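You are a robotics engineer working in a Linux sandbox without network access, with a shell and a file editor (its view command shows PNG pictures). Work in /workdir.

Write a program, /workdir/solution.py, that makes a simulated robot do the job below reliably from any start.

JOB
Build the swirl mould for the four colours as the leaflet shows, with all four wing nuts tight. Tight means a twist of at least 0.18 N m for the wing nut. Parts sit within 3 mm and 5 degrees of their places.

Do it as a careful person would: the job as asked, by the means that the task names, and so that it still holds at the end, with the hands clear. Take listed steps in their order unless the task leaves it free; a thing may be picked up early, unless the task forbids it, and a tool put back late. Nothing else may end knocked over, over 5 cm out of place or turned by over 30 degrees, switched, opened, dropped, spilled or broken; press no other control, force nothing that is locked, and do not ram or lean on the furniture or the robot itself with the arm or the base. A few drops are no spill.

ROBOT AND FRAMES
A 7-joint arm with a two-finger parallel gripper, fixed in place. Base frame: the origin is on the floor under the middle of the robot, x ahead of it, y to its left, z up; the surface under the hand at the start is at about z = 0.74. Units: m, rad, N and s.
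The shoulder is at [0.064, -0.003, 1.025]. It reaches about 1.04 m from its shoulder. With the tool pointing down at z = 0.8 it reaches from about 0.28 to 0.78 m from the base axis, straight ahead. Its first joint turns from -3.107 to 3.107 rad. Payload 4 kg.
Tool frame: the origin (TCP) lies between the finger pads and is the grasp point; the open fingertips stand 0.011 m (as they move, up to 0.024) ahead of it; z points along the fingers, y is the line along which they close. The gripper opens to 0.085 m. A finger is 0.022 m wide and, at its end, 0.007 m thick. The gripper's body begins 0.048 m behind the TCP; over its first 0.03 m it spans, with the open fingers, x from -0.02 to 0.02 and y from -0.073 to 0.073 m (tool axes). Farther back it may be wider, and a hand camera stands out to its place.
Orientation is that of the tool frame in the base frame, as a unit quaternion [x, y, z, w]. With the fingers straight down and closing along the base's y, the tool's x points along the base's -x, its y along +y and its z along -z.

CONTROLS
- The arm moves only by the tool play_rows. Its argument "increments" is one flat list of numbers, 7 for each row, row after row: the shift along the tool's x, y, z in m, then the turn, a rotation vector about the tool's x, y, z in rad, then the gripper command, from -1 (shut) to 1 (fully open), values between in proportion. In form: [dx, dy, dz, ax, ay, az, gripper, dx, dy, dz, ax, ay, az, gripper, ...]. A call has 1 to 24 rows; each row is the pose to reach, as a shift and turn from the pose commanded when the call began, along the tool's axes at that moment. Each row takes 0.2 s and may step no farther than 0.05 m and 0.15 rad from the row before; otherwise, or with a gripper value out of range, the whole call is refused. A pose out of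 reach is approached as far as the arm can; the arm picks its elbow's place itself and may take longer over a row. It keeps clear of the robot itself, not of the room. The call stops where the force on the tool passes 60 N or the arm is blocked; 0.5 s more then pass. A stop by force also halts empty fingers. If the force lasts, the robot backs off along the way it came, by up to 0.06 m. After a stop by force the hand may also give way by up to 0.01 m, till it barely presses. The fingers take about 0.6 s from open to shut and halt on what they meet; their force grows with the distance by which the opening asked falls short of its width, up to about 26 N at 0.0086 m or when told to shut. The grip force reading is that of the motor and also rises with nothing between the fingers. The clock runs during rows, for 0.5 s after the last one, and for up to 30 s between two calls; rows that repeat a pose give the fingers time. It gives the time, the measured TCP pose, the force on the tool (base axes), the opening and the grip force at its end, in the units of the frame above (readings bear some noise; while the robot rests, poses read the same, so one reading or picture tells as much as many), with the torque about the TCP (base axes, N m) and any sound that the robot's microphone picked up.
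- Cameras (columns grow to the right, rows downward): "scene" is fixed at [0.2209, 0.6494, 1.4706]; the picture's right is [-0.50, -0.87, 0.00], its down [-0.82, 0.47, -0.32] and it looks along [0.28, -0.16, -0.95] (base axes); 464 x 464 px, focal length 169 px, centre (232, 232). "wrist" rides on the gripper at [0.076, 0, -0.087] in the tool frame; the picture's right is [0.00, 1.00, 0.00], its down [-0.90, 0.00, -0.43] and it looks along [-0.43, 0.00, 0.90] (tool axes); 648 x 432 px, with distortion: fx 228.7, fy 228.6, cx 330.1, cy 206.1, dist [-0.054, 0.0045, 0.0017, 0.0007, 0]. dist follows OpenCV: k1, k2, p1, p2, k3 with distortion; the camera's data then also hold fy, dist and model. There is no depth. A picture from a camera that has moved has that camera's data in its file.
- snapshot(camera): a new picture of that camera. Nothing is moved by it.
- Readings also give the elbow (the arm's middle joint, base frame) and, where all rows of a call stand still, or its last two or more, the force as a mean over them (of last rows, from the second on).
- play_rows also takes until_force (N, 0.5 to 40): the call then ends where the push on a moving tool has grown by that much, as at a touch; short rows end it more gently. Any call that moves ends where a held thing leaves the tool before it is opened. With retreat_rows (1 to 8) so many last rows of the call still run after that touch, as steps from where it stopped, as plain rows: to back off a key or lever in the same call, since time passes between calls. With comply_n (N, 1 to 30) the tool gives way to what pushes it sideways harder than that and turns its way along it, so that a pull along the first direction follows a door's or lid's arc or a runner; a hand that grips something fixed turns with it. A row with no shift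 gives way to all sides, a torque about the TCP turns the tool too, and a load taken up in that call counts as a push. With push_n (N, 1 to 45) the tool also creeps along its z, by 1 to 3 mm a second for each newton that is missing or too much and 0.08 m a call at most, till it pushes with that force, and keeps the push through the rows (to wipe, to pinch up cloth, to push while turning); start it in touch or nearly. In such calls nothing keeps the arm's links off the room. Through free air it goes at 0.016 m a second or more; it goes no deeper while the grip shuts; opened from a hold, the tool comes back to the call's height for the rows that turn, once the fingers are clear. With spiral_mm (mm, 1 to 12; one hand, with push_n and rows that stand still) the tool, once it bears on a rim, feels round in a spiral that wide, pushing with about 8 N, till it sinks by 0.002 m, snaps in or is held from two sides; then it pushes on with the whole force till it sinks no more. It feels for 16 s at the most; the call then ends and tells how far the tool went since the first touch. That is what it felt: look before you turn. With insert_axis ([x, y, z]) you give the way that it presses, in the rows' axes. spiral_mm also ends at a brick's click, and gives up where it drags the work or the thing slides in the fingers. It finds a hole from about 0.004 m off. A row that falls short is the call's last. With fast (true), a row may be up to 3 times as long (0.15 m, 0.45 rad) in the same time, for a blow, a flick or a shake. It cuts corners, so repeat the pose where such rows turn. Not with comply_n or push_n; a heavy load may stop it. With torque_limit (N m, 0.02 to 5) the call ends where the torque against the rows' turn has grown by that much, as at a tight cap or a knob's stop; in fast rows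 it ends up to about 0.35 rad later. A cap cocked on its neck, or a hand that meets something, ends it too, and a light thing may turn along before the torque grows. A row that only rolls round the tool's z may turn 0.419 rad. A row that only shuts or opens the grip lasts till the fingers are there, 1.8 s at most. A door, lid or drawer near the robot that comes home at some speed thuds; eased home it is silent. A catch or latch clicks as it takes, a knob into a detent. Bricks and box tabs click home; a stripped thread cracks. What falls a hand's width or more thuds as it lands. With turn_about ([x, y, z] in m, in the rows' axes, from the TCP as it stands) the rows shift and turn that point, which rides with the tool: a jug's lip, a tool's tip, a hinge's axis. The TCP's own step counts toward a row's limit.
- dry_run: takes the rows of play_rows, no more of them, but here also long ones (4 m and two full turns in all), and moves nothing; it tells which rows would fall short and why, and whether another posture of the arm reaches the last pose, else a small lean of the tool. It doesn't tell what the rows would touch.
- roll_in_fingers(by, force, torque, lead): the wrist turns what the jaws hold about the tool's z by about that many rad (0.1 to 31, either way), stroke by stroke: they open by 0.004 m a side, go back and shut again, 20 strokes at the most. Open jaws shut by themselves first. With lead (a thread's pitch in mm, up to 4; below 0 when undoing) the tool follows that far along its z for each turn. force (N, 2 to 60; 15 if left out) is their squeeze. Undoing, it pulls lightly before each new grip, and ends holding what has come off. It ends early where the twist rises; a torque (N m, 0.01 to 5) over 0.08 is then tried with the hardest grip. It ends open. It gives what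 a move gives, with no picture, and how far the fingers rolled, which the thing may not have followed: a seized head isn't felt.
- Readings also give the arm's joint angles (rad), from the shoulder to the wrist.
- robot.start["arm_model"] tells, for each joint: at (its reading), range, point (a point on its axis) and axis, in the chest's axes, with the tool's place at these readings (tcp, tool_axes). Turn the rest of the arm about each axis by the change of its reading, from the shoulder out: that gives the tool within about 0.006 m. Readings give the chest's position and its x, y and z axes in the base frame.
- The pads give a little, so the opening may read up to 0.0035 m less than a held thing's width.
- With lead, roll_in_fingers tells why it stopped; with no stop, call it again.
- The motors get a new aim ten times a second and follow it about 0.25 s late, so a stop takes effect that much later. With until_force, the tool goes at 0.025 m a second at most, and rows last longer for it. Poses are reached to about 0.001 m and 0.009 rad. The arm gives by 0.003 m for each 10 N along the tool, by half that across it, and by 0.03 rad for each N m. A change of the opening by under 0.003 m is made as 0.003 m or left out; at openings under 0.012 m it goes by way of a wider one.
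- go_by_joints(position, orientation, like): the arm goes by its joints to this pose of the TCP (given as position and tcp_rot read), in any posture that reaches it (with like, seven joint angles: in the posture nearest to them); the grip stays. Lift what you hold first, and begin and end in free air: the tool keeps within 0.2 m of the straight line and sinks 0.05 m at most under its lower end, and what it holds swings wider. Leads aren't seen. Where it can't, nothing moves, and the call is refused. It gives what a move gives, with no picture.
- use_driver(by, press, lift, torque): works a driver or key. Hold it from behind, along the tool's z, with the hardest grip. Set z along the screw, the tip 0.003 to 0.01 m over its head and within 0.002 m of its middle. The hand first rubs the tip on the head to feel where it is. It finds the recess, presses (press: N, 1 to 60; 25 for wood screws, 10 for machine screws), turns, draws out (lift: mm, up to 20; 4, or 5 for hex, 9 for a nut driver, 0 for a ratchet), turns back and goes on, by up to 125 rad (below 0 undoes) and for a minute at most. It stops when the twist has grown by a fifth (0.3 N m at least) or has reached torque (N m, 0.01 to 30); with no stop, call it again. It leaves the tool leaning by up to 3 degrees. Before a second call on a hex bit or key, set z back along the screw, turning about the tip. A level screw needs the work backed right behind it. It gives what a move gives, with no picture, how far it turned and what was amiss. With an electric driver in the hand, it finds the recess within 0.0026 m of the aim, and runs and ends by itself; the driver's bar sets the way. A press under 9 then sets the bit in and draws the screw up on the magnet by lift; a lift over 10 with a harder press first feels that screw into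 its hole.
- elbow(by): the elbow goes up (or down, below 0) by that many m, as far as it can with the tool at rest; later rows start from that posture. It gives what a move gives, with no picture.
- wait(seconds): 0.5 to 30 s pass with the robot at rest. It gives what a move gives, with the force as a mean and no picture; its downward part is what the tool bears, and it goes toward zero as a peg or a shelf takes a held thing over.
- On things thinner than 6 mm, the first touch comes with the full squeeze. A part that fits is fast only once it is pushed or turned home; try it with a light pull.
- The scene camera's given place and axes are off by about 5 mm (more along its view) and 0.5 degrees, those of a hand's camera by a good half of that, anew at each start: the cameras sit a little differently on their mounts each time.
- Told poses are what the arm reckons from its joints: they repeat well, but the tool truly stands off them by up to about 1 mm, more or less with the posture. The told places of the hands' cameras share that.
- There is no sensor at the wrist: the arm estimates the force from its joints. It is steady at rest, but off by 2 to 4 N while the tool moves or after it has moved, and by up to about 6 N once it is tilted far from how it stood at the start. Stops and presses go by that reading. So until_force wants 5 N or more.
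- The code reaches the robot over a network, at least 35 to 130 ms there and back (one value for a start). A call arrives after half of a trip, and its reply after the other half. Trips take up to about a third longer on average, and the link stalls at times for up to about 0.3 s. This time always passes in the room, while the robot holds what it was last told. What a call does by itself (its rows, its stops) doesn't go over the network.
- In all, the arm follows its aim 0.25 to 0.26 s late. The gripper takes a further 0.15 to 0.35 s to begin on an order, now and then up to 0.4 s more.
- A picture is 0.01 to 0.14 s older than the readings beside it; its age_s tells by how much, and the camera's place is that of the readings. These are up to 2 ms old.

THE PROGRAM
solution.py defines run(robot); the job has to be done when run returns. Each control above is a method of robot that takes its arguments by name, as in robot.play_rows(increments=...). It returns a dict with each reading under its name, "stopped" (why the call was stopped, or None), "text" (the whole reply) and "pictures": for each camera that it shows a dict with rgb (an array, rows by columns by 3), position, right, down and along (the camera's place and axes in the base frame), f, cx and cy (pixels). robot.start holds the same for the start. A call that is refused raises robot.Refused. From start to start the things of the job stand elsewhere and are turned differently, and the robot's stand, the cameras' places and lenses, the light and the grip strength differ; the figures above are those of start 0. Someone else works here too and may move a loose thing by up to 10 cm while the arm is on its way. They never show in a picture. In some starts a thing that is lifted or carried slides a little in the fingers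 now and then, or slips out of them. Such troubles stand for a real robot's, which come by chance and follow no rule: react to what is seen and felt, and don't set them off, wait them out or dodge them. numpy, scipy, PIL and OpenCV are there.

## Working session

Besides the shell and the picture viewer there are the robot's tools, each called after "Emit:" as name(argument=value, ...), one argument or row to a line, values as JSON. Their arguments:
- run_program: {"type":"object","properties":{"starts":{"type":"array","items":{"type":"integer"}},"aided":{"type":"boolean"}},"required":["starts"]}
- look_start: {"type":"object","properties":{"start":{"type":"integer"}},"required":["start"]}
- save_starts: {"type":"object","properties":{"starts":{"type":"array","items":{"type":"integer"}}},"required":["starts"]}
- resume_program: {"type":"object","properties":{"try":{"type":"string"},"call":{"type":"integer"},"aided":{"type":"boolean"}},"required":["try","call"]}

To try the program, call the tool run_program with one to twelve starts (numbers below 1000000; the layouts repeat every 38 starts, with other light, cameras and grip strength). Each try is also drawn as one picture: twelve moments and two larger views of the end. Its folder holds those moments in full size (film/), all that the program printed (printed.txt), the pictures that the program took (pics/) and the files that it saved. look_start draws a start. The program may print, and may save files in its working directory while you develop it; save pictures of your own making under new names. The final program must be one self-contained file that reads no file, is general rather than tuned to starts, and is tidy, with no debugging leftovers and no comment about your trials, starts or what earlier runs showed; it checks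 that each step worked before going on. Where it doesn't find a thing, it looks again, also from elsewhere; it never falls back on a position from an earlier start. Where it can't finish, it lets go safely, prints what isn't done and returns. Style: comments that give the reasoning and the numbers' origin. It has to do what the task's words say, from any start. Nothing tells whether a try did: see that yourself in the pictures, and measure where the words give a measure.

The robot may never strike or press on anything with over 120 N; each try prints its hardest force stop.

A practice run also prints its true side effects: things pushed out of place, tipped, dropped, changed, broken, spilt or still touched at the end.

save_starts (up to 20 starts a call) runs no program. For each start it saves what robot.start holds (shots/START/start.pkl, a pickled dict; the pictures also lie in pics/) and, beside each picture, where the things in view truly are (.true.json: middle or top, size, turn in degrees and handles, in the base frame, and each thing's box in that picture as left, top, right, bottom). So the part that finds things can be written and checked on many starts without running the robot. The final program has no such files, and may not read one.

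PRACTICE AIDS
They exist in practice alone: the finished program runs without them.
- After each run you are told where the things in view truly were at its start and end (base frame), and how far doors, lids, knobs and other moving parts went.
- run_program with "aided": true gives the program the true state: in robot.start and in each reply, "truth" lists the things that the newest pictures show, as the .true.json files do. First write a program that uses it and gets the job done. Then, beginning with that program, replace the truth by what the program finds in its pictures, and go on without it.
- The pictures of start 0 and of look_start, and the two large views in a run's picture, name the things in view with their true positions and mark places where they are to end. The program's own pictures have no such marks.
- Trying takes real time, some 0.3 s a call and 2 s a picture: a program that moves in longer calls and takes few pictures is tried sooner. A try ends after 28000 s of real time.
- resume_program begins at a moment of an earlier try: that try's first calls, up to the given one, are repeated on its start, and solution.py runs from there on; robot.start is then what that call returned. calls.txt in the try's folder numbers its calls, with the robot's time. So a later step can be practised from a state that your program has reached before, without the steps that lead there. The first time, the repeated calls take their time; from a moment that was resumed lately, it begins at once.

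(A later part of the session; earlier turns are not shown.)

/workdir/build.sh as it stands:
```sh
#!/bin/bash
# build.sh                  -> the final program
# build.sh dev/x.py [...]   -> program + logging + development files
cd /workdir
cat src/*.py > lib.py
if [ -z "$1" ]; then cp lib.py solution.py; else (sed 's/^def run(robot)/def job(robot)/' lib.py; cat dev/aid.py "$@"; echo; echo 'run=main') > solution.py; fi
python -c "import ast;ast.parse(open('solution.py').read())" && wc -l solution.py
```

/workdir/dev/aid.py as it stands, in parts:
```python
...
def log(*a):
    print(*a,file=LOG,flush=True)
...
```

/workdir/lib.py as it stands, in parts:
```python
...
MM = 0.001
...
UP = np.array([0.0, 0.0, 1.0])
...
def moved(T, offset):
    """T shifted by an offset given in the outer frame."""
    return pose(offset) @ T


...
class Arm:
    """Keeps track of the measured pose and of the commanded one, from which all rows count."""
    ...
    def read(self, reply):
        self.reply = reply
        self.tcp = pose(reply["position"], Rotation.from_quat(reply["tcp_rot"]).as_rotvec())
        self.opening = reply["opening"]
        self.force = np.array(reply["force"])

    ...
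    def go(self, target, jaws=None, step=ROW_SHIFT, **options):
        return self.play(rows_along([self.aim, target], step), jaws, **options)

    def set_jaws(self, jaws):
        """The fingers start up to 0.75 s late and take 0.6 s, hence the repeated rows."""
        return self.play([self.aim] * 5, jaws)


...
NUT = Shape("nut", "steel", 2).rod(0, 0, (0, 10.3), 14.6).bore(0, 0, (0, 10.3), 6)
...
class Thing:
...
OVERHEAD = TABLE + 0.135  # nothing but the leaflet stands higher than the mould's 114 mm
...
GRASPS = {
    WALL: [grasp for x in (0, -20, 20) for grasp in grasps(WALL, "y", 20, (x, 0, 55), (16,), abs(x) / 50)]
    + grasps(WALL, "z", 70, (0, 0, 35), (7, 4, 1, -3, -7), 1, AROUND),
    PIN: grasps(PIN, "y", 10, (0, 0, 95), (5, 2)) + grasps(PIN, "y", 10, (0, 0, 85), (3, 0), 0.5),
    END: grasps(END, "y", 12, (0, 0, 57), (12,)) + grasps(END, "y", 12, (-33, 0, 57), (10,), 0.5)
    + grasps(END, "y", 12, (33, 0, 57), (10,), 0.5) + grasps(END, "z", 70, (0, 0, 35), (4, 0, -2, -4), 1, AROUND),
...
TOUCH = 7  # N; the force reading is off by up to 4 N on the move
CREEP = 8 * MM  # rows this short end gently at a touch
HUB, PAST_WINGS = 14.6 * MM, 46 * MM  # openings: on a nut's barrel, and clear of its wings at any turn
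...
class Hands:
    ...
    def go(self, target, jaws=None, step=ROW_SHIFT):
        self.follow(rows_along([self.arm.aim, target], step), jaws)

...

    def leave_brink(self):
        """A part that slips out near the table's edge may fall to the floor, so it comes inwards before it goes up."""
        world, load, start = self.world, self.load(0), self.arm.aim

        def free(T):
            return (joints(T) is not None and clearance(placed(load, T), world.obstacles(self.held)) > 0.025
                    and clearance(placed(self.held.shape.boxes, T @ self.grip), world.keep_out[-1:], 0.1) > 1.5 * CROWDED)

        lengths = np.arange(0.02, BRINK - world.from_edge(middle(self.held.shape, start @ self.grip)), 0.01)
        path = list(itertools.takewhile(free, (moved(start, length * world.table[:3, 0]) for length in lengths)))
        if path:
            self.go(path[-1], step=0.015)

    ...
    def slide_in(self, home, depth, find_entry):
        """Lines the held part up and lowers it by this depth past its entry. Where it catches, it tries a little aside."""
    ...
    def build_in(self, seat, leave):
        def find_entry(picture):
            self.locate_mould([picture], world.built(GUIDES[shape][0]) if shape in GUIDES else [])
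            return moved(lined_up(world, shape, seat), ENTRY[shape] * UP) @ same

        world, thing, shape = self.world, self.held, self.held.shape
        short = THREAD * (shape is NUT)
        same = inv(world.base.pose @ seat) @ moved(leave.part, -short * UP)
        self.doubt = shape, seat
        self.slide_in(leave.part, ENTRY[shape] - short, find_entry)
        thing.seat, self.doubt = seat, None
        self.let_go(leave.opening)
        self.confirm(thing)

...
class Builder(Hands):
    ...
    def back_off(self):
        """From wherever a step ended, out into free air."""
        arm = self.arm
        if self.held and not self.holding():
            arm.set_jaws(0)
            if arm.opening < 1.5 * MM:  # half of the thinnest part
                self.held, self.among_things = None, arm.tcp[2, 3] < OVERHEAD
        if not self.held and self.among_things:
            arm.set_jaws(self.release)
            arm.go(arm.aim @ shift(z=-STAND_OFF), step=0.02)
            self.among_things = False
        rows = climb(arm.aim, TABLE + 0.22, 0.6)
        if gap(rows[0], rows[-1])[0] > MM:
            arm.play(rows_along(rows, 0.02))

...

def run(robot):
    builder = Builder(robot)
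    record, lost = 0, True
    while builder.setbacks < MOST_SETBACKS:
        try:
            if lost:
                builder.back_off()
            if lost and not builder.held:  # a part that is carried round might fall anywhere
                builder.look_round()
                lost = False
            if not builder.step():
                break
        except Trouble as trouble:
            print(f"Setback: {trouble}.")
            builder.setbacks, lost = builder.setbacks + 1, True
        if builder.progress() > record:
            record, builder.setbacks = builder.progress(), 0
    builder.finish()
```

View /tmp/a.png

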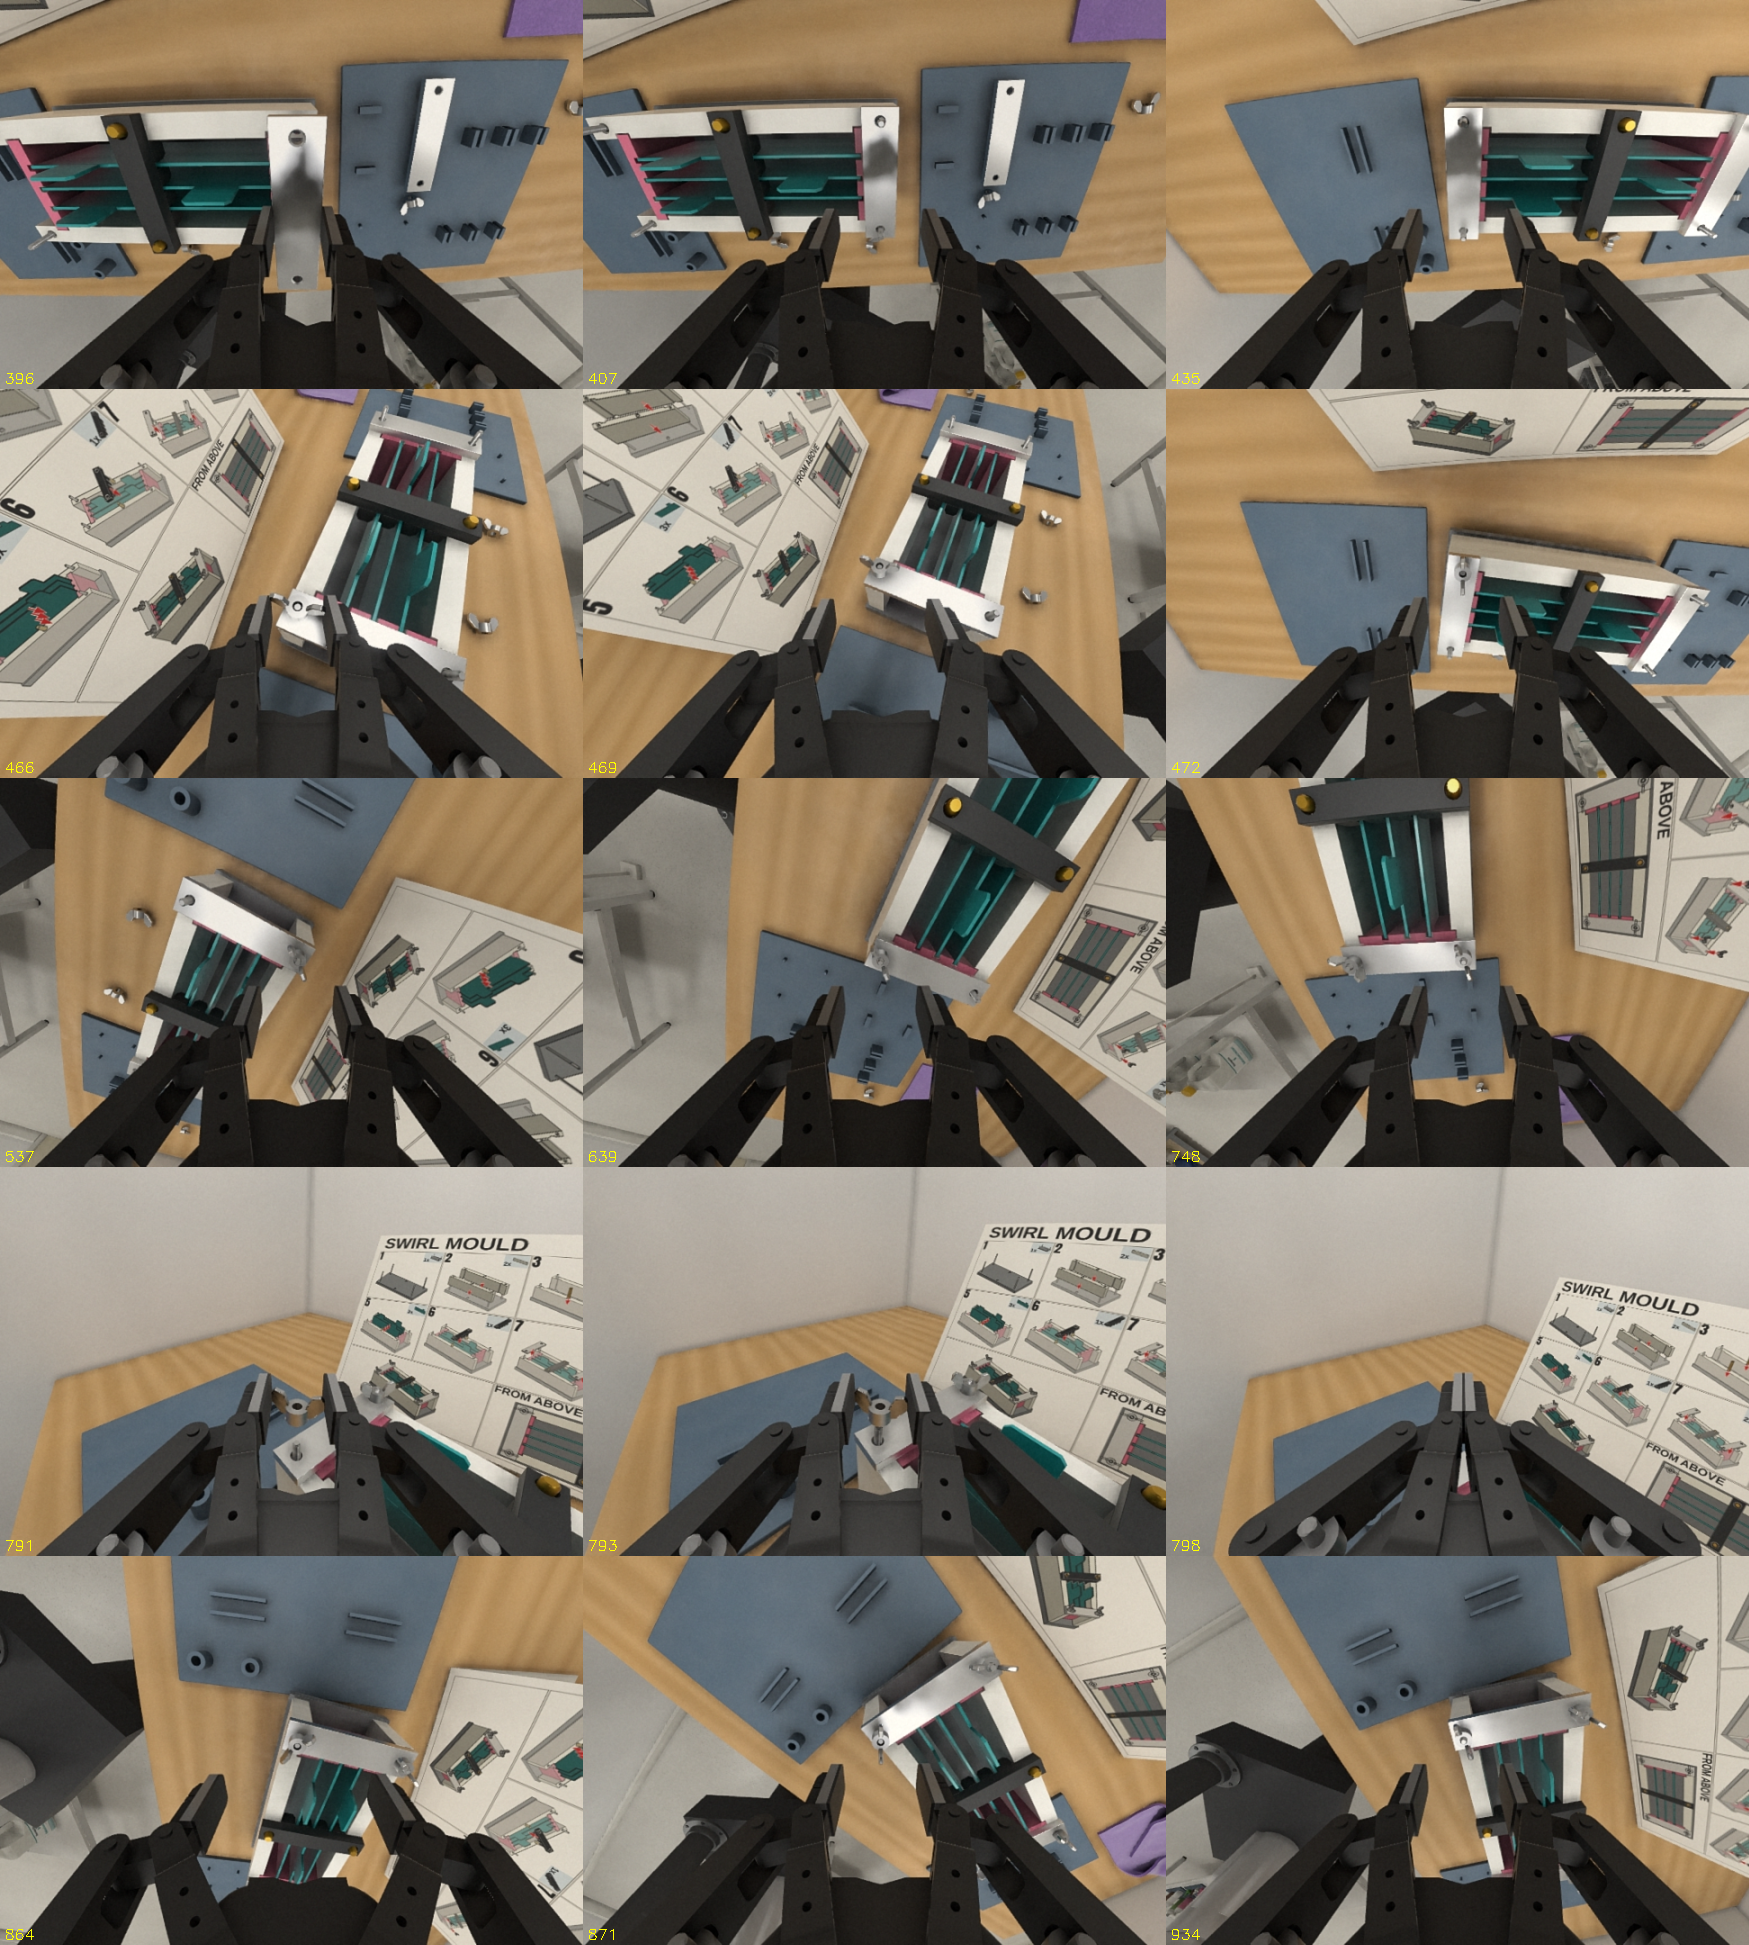

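```bash
cd /workdir; cp solution.py /tmp/final_a.py; sed -n 790,806p runs/036_start135/calls.txt; grep -n "def climb" -A22 src/50_plan.py; grep -n "STUD\b\|STUD_\|def make_nut\|^NUT" src/30_shapes.py | head -20
cat > /tmp/probe.py <<'EOF'

def run(robot):
    arm=Arm(robot)
    def tell(tag):
        r=arm.reply; print(tag,r['time_s'],r['position'],'F',r['force'],'M',r['ft_torque'],'op',r['opening'],r['finger_force'],r['stopped'])
    def snap():
        o=robot.snapshot(camera='wrist'); tr=o.get('truth',[]); tr=tr['things'] if isinstance(tr,dict) else tr
        print('   ',[(t['name'],t['centre'],t['tilt']) for t in tr if t['name'] in('wing nut','mould base')])
    tell('start'); snap()
    arm.set_jaws(0); tell('shut'); snap()
    for i in range(3):
        arm.go(moved(arm.aim,3*MM*UP),step=CREEP/2); tell('up'); arm.read(robot.wait(seconds=0.5)); tell('wait')
    snap()
    for i in range(2):
        arm.go(moved(arm.aim,15*MM*UP),step=CREEP,until_force=TOUCH); tell('up'); snap()
EOF
(sed 's/^def run(robot)/def job(robot)/' lib.py; cat /tmp/probe.py) > solution.py
```

```text
790 1559.1 s play_rows
791 1559.2 s snapshot
792 1561.8 s play_rows
793 1563.1 s elbow
794 1563.2 s snapshot
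795 1565.8 s play_rows
796 1565.8 s snapshot
797 1568.4 s play_rows
798 1569.7 s elbow
799 1569.8 s snapshot
800 1572.4 s play_rows
801 1572.4 s snapshot
802 1575.0 s play_rows
803 1575.1 s snapshot
804 1608.0 s play_rows
805 1608.1 s snapshot
806 1611.3 s play_rows
426:def climb(T, height, radius):
427-    """Poses from T up to a height, and at last drawn in to the radius. A joint that nears its stop stays there."""
428-    poses = [T]
429-    for z in spaced(T[2, 3], max(height, T[2, 3]), 0.02)[1:]:
430-        before, angles = solve(poses[-1]), solve(at_height(poses[-1], z))
431-        poses.append(tool_at(np.clip(before + wrap(angles - before), JOINT_LOW, JOINT_HIGH)))
432-    polar = to_polar(poses[-1])
433-    polar[1] = min(polar[1], radius)
434-    return poses + [from_polar(*polar)]
435-
436-
437-def route(start, goal, load, obstacles):
438-    """Rows up, across and down that keep the load (boxes in the tool frame) clear, or None."""
439-    def room(T):
440-        return clearance(placed(load, T), obstacles, 0.02)
441-
442-    def level(T):
443-        return T[2, 3] + OVERHEAD - corners(placed(load, T))[:, 2].min()
444-
445-    def fine(poses, least):
446-        angles = [joints(T, SLACK) for T in poses[1:]]
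447-        return (all(a is not None for a in angles) and np.abs(np.diff(angles, axis=0)).max(initial=0) < 0.7
448-                and all(room(T) > least for T in poses))
160:BOARD_TOP, PLATE, WALL_HEIGHT, STUD_TOP = 8, 20, 70, 112
161:STUD_X, ROW_Y, END_X, PITCH = 126, 52, 110, 21
162:STUDS = list(itertools.product((-STUD_X, STUD_X), (-ROW_Y, ROW_Y)))
166:    BASE.rod(*stud, (PLATE, 87), 5, seen=False).rod(*stud, (87, STUD_TOP), 6, seen=False)
167:    BASE.ring(*stud, STUD_TOP, 4.5, 1, hole=False)
170:WALL.bore(-STUD_X, 0, (0, WALL_HEIGHT), 8).bore(STUD_X, 0, (0, WALL_HEIGHT), 8).bore(0, 0, (0, WALL_HEIGHT), 12)
192:NUT = Shape("nut", "steel", 2).rod(0, 0, (0, 10.3), 14.6).bore(0, 0, (0, 10.3), 6)
193:NUT.ring(0, 0, 0, 14.6, -1, hole=False).ring(0, 0, 10.3, 14.6, 1, hole=False)
```

```bash
cd /workdir; ls runs/036_start135/pics | grep wrist.png | grep -n -A3 "^791"; ls runs/036_start135/pics | grep -c png;  grep -c snapshot runs/036_start135/calls.txt; grep snapshot runs/036_start135/calls.txt | tail -33 | head -8; sed -n 734,760p runs/036_start135/calls.txt
```

```text
184:791_wrist.png
185-793_wrist.png
186-798_wrist.png
187-805_wrist.png
217
215
723 1422.3 s snapshot
734 1446.8 s snapshot
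736 1447.8 s snapshot
741 1454.0 s snapshot
747 1472.5 s snapshot
750 1475.8 s snapshot
752 1478.3 s snapshot
754 1480.7 s snapshot
734 1446.8 s snapshot
735 1447.7 s play_rows
736 1447.8 s snapshot
737 1448.6 s play_rows
738 1450.3 s play_rows
739 1451.8 s play_rows
740 1453.8 s play_rows
741 1454.0 s snapshot
742 1455.5 s play_rows
743 1461.0 s play_rows
744 1466.3 s play_rows
745 1470.9 s play_rows
746 1472.5 s elbow
747 1472.5 s snapshot
748 1474.0 s elbow
749 1475.8 s play_rows
750 1475.8 s snapshot
751 1478.2 s play_rows
752 1478.3 s snapshot
753 1480.7 s play_rows
754 1480.7 s snapshot
755 1483.1 s play_rows
756 1483.2 s snapshot
757 1485.6 s play_rows
758 1486.4 s elbow
759 1486.5 s snapshot
760 1487.4 s elbow
```

Emit:
resume_program(
  try="036_start135",
  call=738,
  aided=true,
)

```text
start 135: the program ran to its end; ended at 1460 s after 14 calls; force stops 0; side effects: swirl nut3 is still touched; picture: runs/037_start135/film.png
truly, at the start (base frame, m): mould base middle [0.419, 0.373, 0.796], turned -49.0 degrees; brass pin middle [0.162, 0.394, 0.798], turned -44.0 degrees; brass pin middle [0.203, 0.437, 0.798], turned -44.0 degrees; long mould wall middle [0.102, 0.698, 0.775], turned 50.0 degrees; long mould wall middle [0.167, 0.552, 0.783], turned 40.0 degrees; slotted mould end middle [0.146, 0.464, 0.783], turned 46.0 degrees; slotted mould end middle [0.25, 0.572, 0.783], turned 46.0 degrees; divider middle [0.607, 0.095, 0.796], turned 45.0 degrees; divider middle [0.634, 0.068, 0.796], turned -135.0 degrees; divider middle [0.66, 0.041, 0.796], turned 45.0 degrees; spacer comb middle [0.29, 0.527, 0.762], turned 46.0 degrees; clamp bar middle [0.57, 0.231, 0.76], turned -45.0 degrees; clamp bar middle [0.616, 0.185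, 0.76], turned -45.0 degrees; wing nut middle [0.288, 0.307, 0.747], turned 53.0 degrees; wing nut middle [0.553, 0.125, 0.755], turned -27.0 degrees; wing nut middle [0.38, 0.189, 0.747], turned 30.0 degrees
truly, at the end (base frame, m): mould base middle [0.418, 0.368, 0.803], turned -48.0 degrees; brass pin middle [0.457, 0.402, 0.805], turned -107.0 degrees; long mould wall middle [0.457, 0.403, 0.802], turned 132.0 degrees; long mould wall middle [0.38, 0.333, 0.802], turned -48.0 degrees; slotted mould end middle [0.344, 0.449, 0.807], turned -138.0 degrees; divider middle [0.435, 0.381, 0.815], turned 132.0 degrees; divider middle [0.418, 0.368, 0.815], turned -48.0 degrees; divider middle [0.403, 0.354, 0.815], turned 132.0 degrees; spacer comb middle [0.42, 0.366, 0.835], turned 42.0 degrees; clamp bar middle [0.504, 0.273, 0.834], turned -48.0 degrees; clamp bar middle [0.335, 0.46, 0.847], turned -48.0 degrees; wing nut middle [0.375, 0.494, 0.861], turned 6.0 degrees; wing nut middle [0.298, 0.424, 0.867], turned 97.0 degrees; mould wall board middle [0.173, 0.542, 0.756], turned -44.0 degrees; swirl mould leaflet middle [0.574, 0.587, 0.873], turned -37.0 degrees; divider board middle [0.588, 0.114, 0.753], turned -45.0 degrees
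start 1450.3 [0.2936, 0.4214, 0.8652] F [-4.4, 4.4, 0.9] M [0.14, 0.25, 0.05] op 0.0034 34.5 stopped in row 3: the force on the tool changed by as much as was asked; the commanded pose now lies on the row's line, as far along as the tool got
    [('mould base', [0.416, 0.369, 0.796], 0), ('wing nut', [0.37, 0.497, 0.848], 0), ('wing nut', [0.293, 0.427, 0.854], 0)]
shut 1451.9 [0.2936, 0.4214, 0.8652] F [-4.5, 4.7, 0.1] M [0.19, 0.29, 0.08] op 0.0034 34.4 None
    [('mould base', [0.416, 0.369, 0.796], 0), ('wing nut', [0.37, 0.497, 0.848], 0), ('wing nut', [0.293, 0.427, 0.854], 0)]
up 1452.7 [0.2932, 0.4203, 0.8651] F [-6.4, 4.6, -5.6] M [0.3, 0.42, 0.19] op 0.0034 34.9 None
wait 1453.8 [0.2932, 0.4202, 0.8651] F [-6.3, 5.1, -5.7] M [0.31, 0.42, 0.18] op 0.0034 34.7 None
up 1454.5 [0.2935, 0.4196, 0.8668] F [-6.5, 2.8, -8.1] M [0.11, 0.46, 0.1] op 0.0034 34.7 None
wait 1455.6 [0.2935, 0.4196, 0.8668] F [-6.5, 2.9, -8.0] M [0.1, 0.45, 0.09] op 0.0034 34.9 None
up 1456.4 [0.2939, 0.4189, 0.8687] F [-5.0, 2.2, -8.7] M [0.11, 0.52, 0.08] op 0.0034 34.5 None
wait 1457.4 [0.2939, 0.4188, 0.8687] F [-5.0, 2.1, -8.7] M [0.12, 0.52, 0.07] op 0.0034 34.5 None
    [('mould base', [0.416, 0.368, 0.798], 1), ('wing nut', [0.369, 0.495, 0.851], 1), ('wing nut', [0.293, 0.425, 0.857], 1)]
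up 1458.8 [0.2965, 0.4183, 0.8753] F [-4.0, 0.7, -10.3] M [-0.04, 0.51, -0.15] op 0.0042 34.9 stopped in row 3: the force on the tool changed by as much as was asked; the commanded pose now lies on the row's line, as far along as the tool got
    [('mould base', [0.418, 0.368, 0.801], 2), ('wing nut', [0.373, 0.494, 0.858], 2), ('wing nut', [0.296, 0.424, 0.863], 2)]
up 1460.2 [0.2984, 0.418, 0.8794] F [-0.4, 0.3, -10.3] M [-0.06, 0.33, 0.06] op 0.0042 34.2 stopped in row 3: the force on the tool changed by as much as was asked; the commanded pose now lies on the row's line, as far along as the tool got
    [('mould base', [0.418, 0.368, 0.803], 3), ('wing nut', [0.375, 0.494, 0.861], 3), ('wing nut', [0.298, 0.424, 0.867], 3)]
```

```bash
cd /workdir; ./build.sh; cmp solution.py /tmp/final_a.py && echo restored
cat > dev/t_pull.py <<'EOF'
import glob,re,numpy as np,collections
# downward force after plain upward moves, by the kind of part held
out=collections.defaultdict(list)
for f in sorted(glob.glob('/workdir/runs/03[0-3]_*/log.txt')+glob.glob('/workdir/runs/02[5-9]_*/log.txt')):
    part=None; z0=None; lean=0
    for l in open(f):
        m=re.match(r'=== take (\w+) lean (\d+) (\d+)',l)
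        if m: part=m[1]; lean=max(int(m[2]),int(m[3]))
        m=re.match(r'#(\d+) play_rows \d+ (\{.*?\})? ?t=\S+ p=(\[.*?\]) F=(\[.*?\]) M=\[.*?\] op=(\S+) ff=(\S+)',l)
        if not m: continue
        p,F=eval(m[3]),eval(m[4])
        if z0 is not None and float(m[6])>20 and p[2]>z0+0.004 and not m[2]: out[part,lean>30].append((F[2],f.split('/')[-2],m[1]))
        z0=p[2]
for k,v in sorted(out.items(),key=str):
    a=np.array([x[0] for x in v]); print(k,len(a),np.round(np.percentile(a,[0,1,50,99,100]),1),sorted(v)[:3])
EOF
python dev/t_pull.py
```

```text
2453 solution.py
restored
('bar', False) 183 [-3.6 -3.3 -1.1  1.7  2.3] [(-3.6, '030_start104', '363'), (-3.5, '025_start8', '94'), (-3.3, '025_start1', '93')]
('comb', False) 102 [-3.2 -3.  -0.6  1.5  2.2] [(-3.2, '027_start25', '357'), (-3.0, '033_start121', '358'), (-2.8, '029_start67', '90')]
('comb', True) 7 [-1.6 -1.6 -0.7  1.2  1.2] [(-1.6, '030_start111', '469'), (-1.1, '030_start111', '493'), (-0.8, '030_start111', '448')]
('divider', False) 309 [-4.3 -3.6 -0.6  2.9  3.5] [(-4.3, '027_start25', '306'), (-4.1, '029_start67', '373'), (-3.9, '027_start25', '307')]
('divider', True) 63 [-4.7 -4.7 -2.6  0.9  1.1] [(-4.7, '029_start67', '717'), (-4.7, '029_start67', '846'), (-4.2, '029_start67', '488')]
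('end', False) 192 [-4.  -3.6 -0.8  2.   2.9] [(-4.0, '027_start25', '229'), (-3.9, '026_start59', '247'), (-3.6, '025_start8', '454')]
('end', True) 16 [-2.9 -2.8 -0.6  2.   2.2] [(-2.9, '029_start21', '478'), (-2.1, '029_start21', '367'), (-1.5, '029_start21', '497')]
('nut', False) 144 [-3.3 -2.7 -0.4  2.7  3. ] [(-3.3, '030_start104', '786'), (-2.7, '029_start20', '488'), (-2.7, '029_start37', '439')]
('nut', True) 275 [-3.9 -3.7 -0.2  3.4  6.1] [(-3.9, '030_start79', '826'), (-3.9, '033_start121', '537'), (-3.8, '030_start81', '608')]
('pin', False) 184 [-4.1 -3.5 -0.8  2.   2.3] [(-4.1, '025_start8', '306'), (-3.6, '025_start8', '307'), (-3.5, '025_start1', '485')]
('pin', True) 3 [-0.6 -0.6  0.3  1.1  1.1] [(-0.6, '029_start23', '319'), (0.3, '029_start23', '313'), (1.1, '029_start23', '314')]
('wall', False) 191 [-6.6 -6.3 -3.6  1.2  1.8] [(-6.6, '033_start121', '107'), (-6.5, '032_start107', '118'), (-6.3, '025_start8', '355')]
('wall', True) 50 [-5.9 -5.7 -3.8 -1.  -0.9] [(-5.9, '032_start87', '133'), (-5.5, '032_start125', '440'), (-5.3, '032_start125', '398')]
```

```bash
cd /workdir; python - <<'EOF'
p='src/80_builder.py'; s=open(p).read()
old='''                self.held, self.among_things = None, arm.tcp[2, 3] < OVERHEAD
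        if not self.held and self.among_things:
'''
new='''                self.held, self.among_things = None, arm.tcp[2, 3] < OVERHEAD
        if self.held and self.held.shape is NUT and self.doubt and self.stuck():
            self.held = None
        if not self.held and self.among_things:
'''
assert old in s; open(p,'w').write(s.replace(old,new))
p='src/70_hands.py'; s=open(p).read()
old='''    def leave_brink(self):
'''
new='''    def stuck(self):
        """A light pull tells whether a held nut has caught on its stud, and would lift the mould. If so, it is let down again."""
        start = self.arm.aim
        self.arm.go(moved(start, 9 * MM * UP), step=CREEP / 2)
        if self.arm.force[2] > -PULL:
            return False
        self.arm.go(start, step=CREEP / 2)
        return True

    def leave_brink(self):
'''
assert old in s; s=s.replace(old,new)
old='''CREEP = 8 * MM'''
new='''PULL = 6  # N; one end of the mould weighs about 9 N
CREEP = 8 * MM'''
assert s.count(old)==1; s=s.replace(old,new)
old='''        self.doubt = shape, seat
        self.slide_in('''
new='''        self.doubt, self.release = (shape, seat), leave.opening
        self.slide_in('''
assert old in s; s=s.replace(old,new)
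open(p,'w').write(s)
EOF
./build.sh; cp solution.py /tmp/final_b.py; grep -n "^Grasp\|class Thing" -A3 lib.py | head -14
cat > /tmp/probe.py <<'EOF'

def run(robot):
    class R:
        Refused=robot.Refused
        start=dict(robot.start,pictures=robot.snapshot(camera='wrist')['pictures'])
        def __getattr__(s,n):
            def g(**k):
                r=getattr(robot,n)(**k)
                if n!='snapshot': print(n,r['position'],'F',r['force'],'op',r['opening'],r['stopped'])
                return r
            return g
    b=Builder(R())
    b.arm.jaws=0
    b.held=Thing(NUT,np.eye(4)); b.grasp=GRASPS[NUT][0]._replace(width=0.0346); b.doubt=(NUT,None); b.among_things=True; b.release=0.0566
    b.back_off(); print('held',b.held)
    o=robot.snapshot(camera='wrist'); tr=o.get('truth',[]); tr=tr['things'] if isinstance(tr,dict) else tr
    print([(t['name'],t['centre'],t['tilt']) for t in tr if t['name'] in('wing nut','mould base')])
EOF
(sed 's/^def run(robot)/def job(robot)/' lib.py; cat /tmp/probe.py) > solution.py
```

```text
2465 solution.py
1052:class Thing:
1053-    def __init__(self, shape, T, seat=None):
1054-        self.shape, self.pose = shape, T
1055-        self.seat = seat  # its place in the base's frame, once it is built in
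--
1147:Grasp = namedtuple("Grasp", "pose width cost")
1148-ACROSS = {"x": turn_z(np.pi / 2), "y": np.eye(4), "z": turn_x(np.pi / 2)}
1149-
1150-
```

Emit:
resume_program(
  try="036_start135",
  call=738,
  aided=true,
)

```text
start 135: the program ran to its end; ended at 1460 s after 8 calls; force stops 0; side effects: none; picture: runs/038_start135/film.png
truly, at the start (base frame, m): mould base middle [0.419, 0.373, 0.796], turned -49.0 degrees; brass pin middle [0.162, 0.394, 0.798], turned -44.0 degrees; brass pin middle [0.203, 0.437, 0.798], turned -44.0 degrees; long mould wall middle [0.102, 0.698, 0.775], turned 50.0 degrees; long mould wall middle [0.167, 0.552, 0.783], turned 40.0 degrees; slotted mould end middle [0.146, 0.464, 0.783], turned 46.0 degrees; slotted mould end middle [0.25, 0.572, 0.783], turned 46.0 degrees; divider middle [0.607, 0.095, 0.796], turned 45.0 degrees; divider middle [0.634, 0.068, 0.796], turned -135.0 degrees; divider middle [0.66, 0.041, 0.796], turned 45.0 degrees; spacer comb middle [0.29, 0.527, 0.762], turned 46.0 degrees; clamp bar middle [0.57, 0.231, 0.76], turned -45.0 degrees; clamp bar middle [0.616, 0.185, 0.76], turned -45.0 degrees; wing nut middle [0.288, 0.307, 0.747], turned 53.0 degrees; wing nut middle [0.553, 0.125, 0.755], turned -27.0 degrees; wing nut middle [0.38, 0.189, 0.747], turned 30.0 degrees
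truly, at the end (base frame, m): mould base middle [0.416, 0.368, 0.796], turned -47.0 degrees; long mould wall middle [0.454, 0.404, 0.795], turned 133.0 degrees; long mould wall middle [0.378, 0.334, 0.795], turned -47.0 degrees; slotted mould end middle [0.34, 0.45, 0.795], turned -138.0 degrees; divider middle [0.431, 0.383, 0.808], turned 133.0 degrees; divider middle [0.415, 0.369, 0.808], turned -47.0 degrees; divider middle [0.4, 0.355, 0.808], turned 133.0 degrees; spacer comb middle [0.416, 0.368, 0.828], turned 43.0 degrees; clamp bar middle [0.501, 0.276, 0.834], turned -48.0 degrees; clamp bar middle [0.33, 0.461, 0.834], turned -48.0 degrees; wing nut middle [0.292, 0.426, 0.854], turned 97.0 degrees; mould wall board middle [0.173, 0.542, 0.756], turned -44.0 degrees; swirl mould leaflet middle [0.574, 0.587, 0.873], turned -37.0 degrees; divider board middle [0.588, 0.114, 0.753], turned -45.0 degrees
play_rows [0.2936, 0.4214, 0.8652] F [-4.5, 4.6, 0.1] op 0.0034 None
play_rows [0.2938, 0.419, 0.8687] F [-6.1, 2.0, -9.6] op 0.0034 None
play_rows [0.2929, 0.4202, 0.8655] F [-6.1, 1.6, 0.6] op 0.0034 None
play_rows [0.293, 0.4202, 0.8658] F [-1.8, -0.6, -0.6] op 0.0574 None
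play_rows [0.3036, 0.3583, 0.8666] F [-2.6, -1.0, 0.0] op 0.0574 None
play_rows [0.3037, 0.3591, 0.9603] F [-1.4, -0.5, 0.5] op 0.0574 None
held None
[('mould base', [0.416, 0.368, 0.796], 0), ('wing nut', [0.292, 0.426, 0.854], 0)]
```

```bash
cd /workdir; ./build.sh; cmp solution.py /tmp/final_b.py && echo clean
```

```text
2465 solution.py
clean
```

Emit:
run_program(
  starts=[138,139,140,141,142,143,144],
)

```text
start 138: the program ran to its end; ended at 1716 s after 825 calls; force stops 0; side effects: none; picture: runs/039_start138/film.png
truly, at the start (base frame, m): mould base middle [0.53, -0.049, 0.796], turned -91.0 degrees; brass pin middle [0.352, 0.173, 0.798], turned -81.0 degrees; brass pin middle [0.411, 0.183, 0.798], turned -81.0 degrees; long mould wall middle [0.42, 0.399, 0.783], turned 10.0 degrees; long mould wall middle [0.457, 0.31, 0.783], turned -161.0 degrees; slotted mould end middle [0.382, 0.238, 0.783], turned 9.0 degrees; slotted mould end middle [0.53, 0.263, 0.783], turned 9.0 degrees; divider middle [0.446, -0.362, 0.796], turned 0.0 degrees; divider middle [0.446, -0.4, 0.796], turned -180.0 degrees; divider middle [0.446, -0.438, 0.796], turned 0.0 degrees; spacer comb middle [0.371, 0.032, 0.754], turned -174.0 degrees; clamp bar middle [0.516, -0.24, 0.76], turned -90.0 degrees; clamp bar middle [0.516, -0.305, 0.76], turned -90.0 degrees; wing nut middle [0.327, 0.088, 0.747], turned 92.0 degrees; wing nut middle [0.396, -0.305, 0.758], turned -95.0 degrees; wing nut middle [0.292, -0.119, 0.747], turned 167.0 degrees
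truly, at the end (base frame, m): mould base middle [0.528, -0.049, 0.796], turned -91.0 degrees; brass pin middle [0.58, -0.05, 0.798], turned -173.0 degrees; brass pin middle [0.476, -0.048, 0.798], turned 48.0 degrees; long mould wall middle [0.58, -0.05, 0.795], turned 89.0 degrees; long mould wall middle [0.476, -0.049, 0.795], turned -91.0 degrees; slotted mould end middle [0.531, 0.061, 0.795], turned 179.0 degrees; slotted mould end middle [0.527, -0.159, 0.795], turned -1.0 degrees; divider middle [0.55, -0.05, 0.808], turned 89.0 degrees; divider middle [0.529, -0.049, 0.808], turned -91.0 degrees; divider middle [0.508, -0.05, 0.808], turned 89.0 degrees; spacer comb middle [0.529, -0.049, 0.828], turned 179.0 degrees; clamp bar middle [0.531, 0.077, 0.834], turned -91.0 degrees; clamp bar middle [0.526, -0.174, 0.834], turned -91.0 degrees; wing nut middle [0.578, -0.176, 0.848], turned 115.0 degrees; wing nut middle [0.478, 0.078, 0.848], turned -112.0 degrees; wing nut middle [0.474, -0.174, 0.848], turned 116.0 degrees
Setback: the arm did not get where it should (stopped in row 1: the held thing left the tool; the commanded pose is now the measured one).
The mould is built and its four nuts are tight.

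start 139: the program ran to its end; ended at 1693 s after 820 calls; force stops 0; side effects: none; picture: runs/039_start139/film.png
truly, at the start (base frame, m): mould base middle [0.425, 0.367, 0.796], turned -43.0 degrees; brass pin middle [0.208, 0.444, 0.798], turned -43.0 degrees; long mould wall middle [0.036, 0.668, 0.78], turned 166.0 degrees; long mould wall middle [0.153, 0.569, 0.783], turned 47.0 degrees; slotted mould end middle [0.15, 0.47, 0.783], turned 47.0 degrees; slotted mould end middle [0.252, 0.58, 0.783], turned 47.0 degrees; divider middle [0.607, 0.095, 0.796], turned 45.0 degrees; divider middle [0.634, 0.068, 0.796], turned -135.0 degrees; divider middle [0.66, 0.041, 0.796], turned 45.0 degrees; spacer comb middle [0.275, 0.318, 0.754], turned -77.0 degrees; clamp bar middle [0.57, 0.23, 0.76], turned -45.0 degrees; clamp bar middle [0.616, 0.184, 0.76], turned -45.0 degrees; wing nut middle [0.419, 0.221, 0.747], turned 55.0 degrees; wing nut middle [0.531, 0.1, 0.758], turned -50.0 degrees; wing nut middle [0.328, 0.233, 0.747], turned -102.0 degrees; wing nut middle [0.412, 0.033, 0.747], turned 98.0 degrees
truly, at the end (base frame, m): mould base middle [0.425, 0.366, 0.796], turned -43.0 degrees; brass pin middle [0.46, 0.404, 0.798], turned 25.0 degrees; brass pin middle [0.389, 0.329, 0.798], turned 23.0 degrees; long mould wall middle [0.46, 0.404, 0.795], turned 137.0 degrees; long mould wall middle [0.389, 0.328, 0.795], turned -43.0 degrees; slotted mould end middle [0.345, 0.443, 0.795], turned -133.0 degrees; slotted mould end middle [0.505, 0.291, 0.795], turned 47.0 degrees; divider middle [0.44, 0.382, 0.808], turned 137.0 degrees; divider middle [0.426, 0.367, 0.808], turned -43.0 degrees; divider middle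 [0.411, 0.352, 0.808], turned 137.0 degrees; spacer comb middle [0.425, 0.367, 0.828], turned -133.0 degrees; clamp bar middle [0.517, 0.281, 0.834], turned -44.0 degrees; clamp bar middle [0.333, 0.453, 0.834], turned -44.0 degrees; wing nut middle [0.297, 0.415, 0.848], turned -79.0 degrees; wing nut middle [0.368, 0.491, 0.848], turned -180.0 degrees; swirl mould leaflet middle [0.62, 0.57, 0.873], turned -38.0 degrees
Setback: the fingers missed the comb.
The mould is built and its four nuts are tight.

start 140: the program ran to its end; ended at 1615 s after 799 calls; force stops 0; side effects: none; picture: runs/039_start140/film.png
truly, at the start (base frame, m): mould base middle [0.537, 0.489, 0.796], turned -41.0 degrees; brass pin middle [0.227, 0.467, 0.798], turned -45.0 degrees; brass pin middle [0.269, 0.51, 0.798], turned -45.0 degrees; long mould wall middle [0.207, 0.716, 0.783], turned 42.0 degrees; long mould wall middle [0.183, 0.609, 0.783], turned 41.0 degrees; slotted mould end middle [0.213, 0.538, 0.783], turned 45.0 degrees; slotted mould end middle [0.318, 0.644, 0.783], turned 45.0 degrees; divider middle [0.677, 0.165, 0.796], turned 45.0 degrees; divider middle [0.704, 0.138, 0.796], turned -135.0 degrees; divider middle [0.731, 0.112, 0.796], turned 45.0 degrees; spacer comb middle [0.346, 0.38, 0.754], turned -13.0 degrees; clamp bar middle [0.641, 0.301, 0.76], turned -45.0 degrees; clamp bar middle [0.687, 0.255, 0.76], turned -45.0 degrees; wing nut middle [0.429, 0.284, 0.747], turned -25.0 degrees; wing nut middle [0.607, 0.195, 0.755], turned -7.0 degrees; wing nut middle [0.399, 0.236, 0.747], turned 169.0 degrees
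truly, at the end (base frame, m): mould base middle [0.486, 0.438, 0.796], turned -42.0 degrees; brass pin middle [0.521, 0.476, 0.798], turned 138.0 degrees; brass pin middle [0.451, 0.399, 0.798], turned 102.0 degrees; long mould wall middle [0.521, 0.476, 0.795], turned 138.0 degrees; long mould wall middle [0.451, 0.399, 0.795], turned -43.0 degrees; slotted mould end middle [0.405, 0.512, 0.795], turned -133.0 degrees; slotted mould end middle [0.567, 0.364, 0.795], turned 47.0 degrees; divider middle [0.472, 0.423, 0.808], turned 137.0 degrees; divider middle [0.486, 0.438, 0.808], turned -42.0 degrees; divider middle [0.5, 0.454, 0.808], turned 137.0 degrees; spacer comb middle [0.487, 0.438, 0.828], turned 47.0 degrees; clamp bar middle [0.393, 0.522, 0.834], turned -43.0 degrees; clamp bar middle [0.579, 0.353, 0.834], turned -42.0 degrees; wing nut middle [0.614, 0.391, 0.848], turned 157.0 degrees; wing nut middle [0.544, 0.314, 0.848], turned 162.0 degrees; wing nut middle [0.358, 0.484, 0.848], turned 22.0 degrees
The mould is built and its four nuts are tight.

start 141: the program ran to its end; ended at 1571 s after 782 calls; force stops 0; side effects: none; picture: runs/039_start141/film.png
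truly, at the start (base frame, m): mould base middle [0.468, 0.349, 0.796], turned -25.0 degrees; brass pin middle [0.173, 0.359, 0.798], turned -45.0 degrees; brass pin middle [0.215, 0.401, 0.798], turned -45.0 degrees; long mould wall middle [0.045, 0.616, 0.78], turned 4.0 degrees; long mould wall middle [0.166, 0.529, 0.783], turned 45.0 degrees; slotted mould end middle [0.159, 0.43, 0.783], turned 45.0 degrees; slotted mould end middle [0.265, 0.535, 0.783], turned 45.0 degrees; divider middle [0.642, 0.059, 0.796], turned 45.0 degrees; divider middle [0.669, 0.032, 0.796], turned -135.0 degrees; divider middle [0.696, 0.006, 0.796], turned 45.0 degrees; spacer comb middle [0.339, 0.168, 0.754], turned 92.0 degrees; clamp bar middle [0.605, 0.195, 0.76], turned -45.0 degrees; clamp bar middle [0.651, 0.149, 0.76], turned -45.0 degrees; wing nut middle [0.425, 0.028, 0.747], turned -19.0 degrees; wing nut middle [0.566, 0.064, 0.758], turned -50.0 degrees; wing nut middle [0.531, -0.09, 0.747], turned -51.0 degrees
truly, at the end (base frame, m): mould base middle [0.468, 0.348, 0.796], turned -25.0 degrees; brass pin middle [0.446, 0.301, 0.798], turned -176.0 degrees; brass pin middle [0.49, 0.396, 0.798], turned 98.0 degrees; long mould wall middle [0.446, 0.301, 0.795], turned -25.0 degrees; long mould wall middle [0.49, 0.396, 0.795], turned 155.0 degrees; slotted mould end middle [0.568, 0.302, 0.795], turned 65.0 degrees; divider middle [0.469, 0.348, 0.808], turned 155.0 degrees; divider middle [0.46, 0.329, 0.808], turned -25.0 degrees; divider middle [0.478, 0.368, 0.808], turned -25.0 degrees; spacer comb middle [0.468, 0.349, 0.828], turned 65.0 degrees; clamp bar middle [0.354, 0.402, 0.834], turned -25.0 degrees; clamp bar middle [0.582, 0.296, 0.834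], turned -25.0 degrees; wing nut middle [0.604, 0.342, 0.848], turned 157.0 degrees; wing nut middle [0.56, 0.248, 0.848], turned 163.0 degrees; divider board middle [0.623, 0.078, 0.753], turned -45.0 degrees; swirl mould leaflet middle [0.7, 0.519, 0.873], turned -31.0 degrees
The mould is built and its four nuts are tight.

start 142: the program ran to its end; ended at 2024 s after 1036 calls; force stops 0; side effects: none; picture: runs/039_start142/film.png
truly, at the start (base frame, m): mould base middle [0.514, 0.327, 0.796], turned -54.0 degrees; brass pin middle [0.202, 0.33, 0.798], turned -44.0 degrees; brass pin middle [0.244, 0.373, 0.798], turned -44.0 degrees; long mould wall middle [0.1, 0.635, 0.78], turned 92.0 degrees; long mould wall middle [0.193, 0.5, 0.783], turned 46.0 degrees; slotted mould end middle [0.187, 0.401, 0.783], turned 46.0 degrees; slotted mould end middle [0.292, 0.508, 0.783], turned 46.0 degrees; divider middle [0.677, 0.024, 0.796], turned 45.0 degrees; divider middle [0.704, -0.003, 0.796], turned -135.0 degrees; divider middle [0.731, -0.03, 0.796], turned 45.0 degrees; spacer comb middle [0.39, 0.522, 0.761], turned -158.0 degrees; clamp bar middle [0.641, 0.16, 0.76], turned -45.0 degrees; clamp bar middle [0.687, 0.114, 0.76], turned -45.0 degrees; wing nut middle [0.515, 0.15, 0.747], turned 171.0 degrees; wing nut middle [0.629, 0.04, 0.755], turned 167.0 degrees; wing nut middle [0.358, 0.155, 0.747], turned 160.0 degrees
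truly, at the end (base frame, m): mould base middle [0.514, 0.326, 0.796], turned -54.0 degrees; brass pin middle [0.472, 0.296, 0.798], turned -158.0 degrees; brass pin middle [0.556, 0.357, 0.798], turned -97.0 degrees; long mould wall middle [0.556, 0.358, 0.795], turned 126.0 degrees; long mould wall middle [0.472, 0.296, 0.795], turned -54.0 degrees; slotted mould end middle [0.58, 0.239, 0.795], turned 36.0 degrees; divider middle [0.515, 0.327, 0.808], turned 126.0 degrees; divider middle [0.499, 0.315, 0.808], turned -54.0 degrees; divider middle [0.532, 0.34, 0.808], turned -54.0 degrees; spacer comb middle [0.514, 0.327, 0.828], turned -144.0 degrees; clamp bar middle [0.44, 0.428, 0.834], turned -54.0 degrees; clamp bar middle [0.589, 0.225, 0.834], turned -54.0 degrees; wing nut middle [0.63, 0.255, 0.848], turned 147.0 degrees; wing nut middle [0.546, 0.194, 0.848], turned 164.0 degrees; divider board middle [0.658, 0.043, 0.753], turned -45.0 degrees; swirl mould leaflet middle [0.699, 0.492, 0.873], turned -42.0 degrees
Setback: the end does not go in.
Setback: the end has slid far in the fingers.
Setback: something lies where the end was to be set down.
Setback: the end had to be put down.
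Setback: the arm did not get where it should (stopped in row 4: the held thing left the tool; the commanded pose is now the measured one).
Setback: the nut slipped out of the fingers.
The mould is built and its four nuts are tight.

start 143: the program ran to its end; ended at 1669 s after 797 calls; force stops 0; side effects: none; picture: runs/039_start143/film.png
truly, at the start (base frame, m): mould base middle [0.514, 0.382, 0.796], turned -47.0 degrees; brass pin middle [0.223, 0.397, 0.798], turned -45.0 degrees; brass pin middle [0.266, 0.439, 0.798], turned -45.0 degrees; long mould wall middle [0.161, 0.723, 0.775], turned 58.0 degrees; long mould wall middle [0.217, 0.567, 0.783], turned 45.0 degrees; slotted mould end middle [0.209, 0.468, 0.783], turned 45.0 degrees; slotted mould end middle [0.316, 0.573, 0.783], turned 45.0 degrees; divider middle [0.677, 0.095, 0.796], turned 45.0 degrees; divider middle [0.704, 0.068, 0.796], turned -135.0 degrees; divider middle [0.731, 0.041, 0.796], turned 45.0 degrees; spacer comb middle [0.472, 0.58, 0.754], turned -55.0 degrees; clamp bar middle [0.641, 0.23, 0.76], turned -45.0 degrees; clamp bar middle [0.687, 0.184, 0.76], turned -45.0 degrees; wing nut middle [0.402, 0.203, 0.747], turned 149.0 degrees; wing nut middle [0.607, 0.129, 0.755], turned 131.0 degrees; wing nut middle [0.51, 0.018, 0.747], turned -86.0 degrees
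truly, at the end (base frame, m): mould base middle [0.514, 0.381, 0.796], turned -47.0 degrees; brass pin middle [0.551, 0.417, 0.798], turned -91.0 degrees; brass pin middle [0.475, 0.346, 0.798], turned 47.0 degrees; long mould wall middle [0.551, 0.417, 0.795], turned 133.0 degrees; long mould wall middle [0.475, 0.346, 0.795], turned -47.0 degrees; slotted mould end middle [0.44, 0.463, 0.795], turned -137.0 degrees; slotted mould end middle [0.589, 0.301, 0.795], turned 43.0 degrees; divider middle [0.53, 0.396, 0.808], turned 133.0 degrees; divider middle [0.514, 0.382, 0.808], turned -47.0 degrees; divider middle [0.5, 0.367, 0.808], turned 132.0 degrees; spacer comb middle [0.514, 0.382, 0.828], turned 43.0 degrees; clamp bar middle [0.6, 0.289, 0.834], turned -47.0 degrees; clamp bar middle [0.428, 0.474, 0.834], turned -47.0 degrees; wing nut middle [0.561, 0.254, 0.848], turned 175.0 degrees; wing nut middle [0.39, 0.438, 0.848], turned 149.0 degrees; wing nut middle [0.466, 0.509, 0.848], turned 30.0 degrees
The mould is built and its four nuts are tight.

start 144: the program ran to its end; ended at 1641 s after 804 calls; force stops 0; side effects: none; picture: runs/039_start144/film.png
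truly, at the start (base frame, m): mould base middle [0.493, 0.443, 0.796], turned 116.0 degrees; brass pin middle [0.213, 0.467, 0.798], turned -45.0 degrees; brass pin middle [0.255, 0.51, 0.798], turned -45.0 degrees; long mould wall middle [0.102, 0.716, 0.78], turned 27.0 degrees; long mould wall middle [0.206, 0.637, 0.783], turned 45.0 degrees; slotted mould end middle [0.199, 0.538, 0.783], turned 45.0 degrees; slotted mould end middle [0.305, 0.644, 0.783], turned 45.0 degrees; divider middle [0.677, 0.165, 0.796], turned 45.0 degrees; divider middle [0.704, 0.138, 0.796], turned -135.0 degrees; divider middle [0.731, 0.112, 0.796], turned 45.0 degrees; spacer comb middle [0.263, 0.406, 0.754], turned 105.0 degrees; clamp bar middle [0.641, 0.301, 0.76], turned -45.0 degrees; clamp bar middle [0.687, 0.255, 0.76], turned -45.0 degrees; wing nut middle [0.348, 0.349, 0.747], turned -5.0 degrees; wing nut middle [0.444, 0.273, 0.747], turned -99.0 degrees; wing nut middle [0.398, 0.31, 0.747], turned -27.0 degrees
truly, at the end (base frame, m): mould base middle [0.484, 0.427, 0.796], turned 127.0 degrees; brass pin middle [0.443, 0.395, 0.798], turned 126.0 degrees; brass pin middle [0.526, 0.458, 0.798], turned -107.0 degrees; long mould wall middle [0.527, 0.458, 0.795], turned 127.0 degrees; long mould wall middle [0.443, 0.395, 0.795], turned -53.0 degrees; slotted mould end middle [0.42, 0.516, 0.795], turned -143.0 degrees; slotted mould end middle [0.552, 0.339, 0.795], turned 37.0 degrees; divider middle [0.502, 0.439, 0.808], turned 127.0 degrees; divider middle [0.485, 0.427, 0.808], turned -53.0 degrees; divider middle [0.469, 0.414, 0.808], turned 127.0 degrees; spacer comb middle [0.485, 0.427, 0.828], turned 37.0 degrees; clamp bar middle [0.41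, 0.528, 0.834], turned -53.0 degrees; clamp bar middle [0.56, 0.326, 0.834], turned -53.0 degrees; wing nut middle [0.518, 0.294, 0.848], turned -105.0 degrees; wing nut middle [0.367, 0.497, 0.848], turned -172.0 degrees; wing nut middle [0.601, 0.357, 0.848], turned 121.0 degrees
Setback: the arm did not get where it should (stopped in row 4: the held thing left the tool; the commanded pose is now the measured one).
The mould is built and its four nuts are tight.
```

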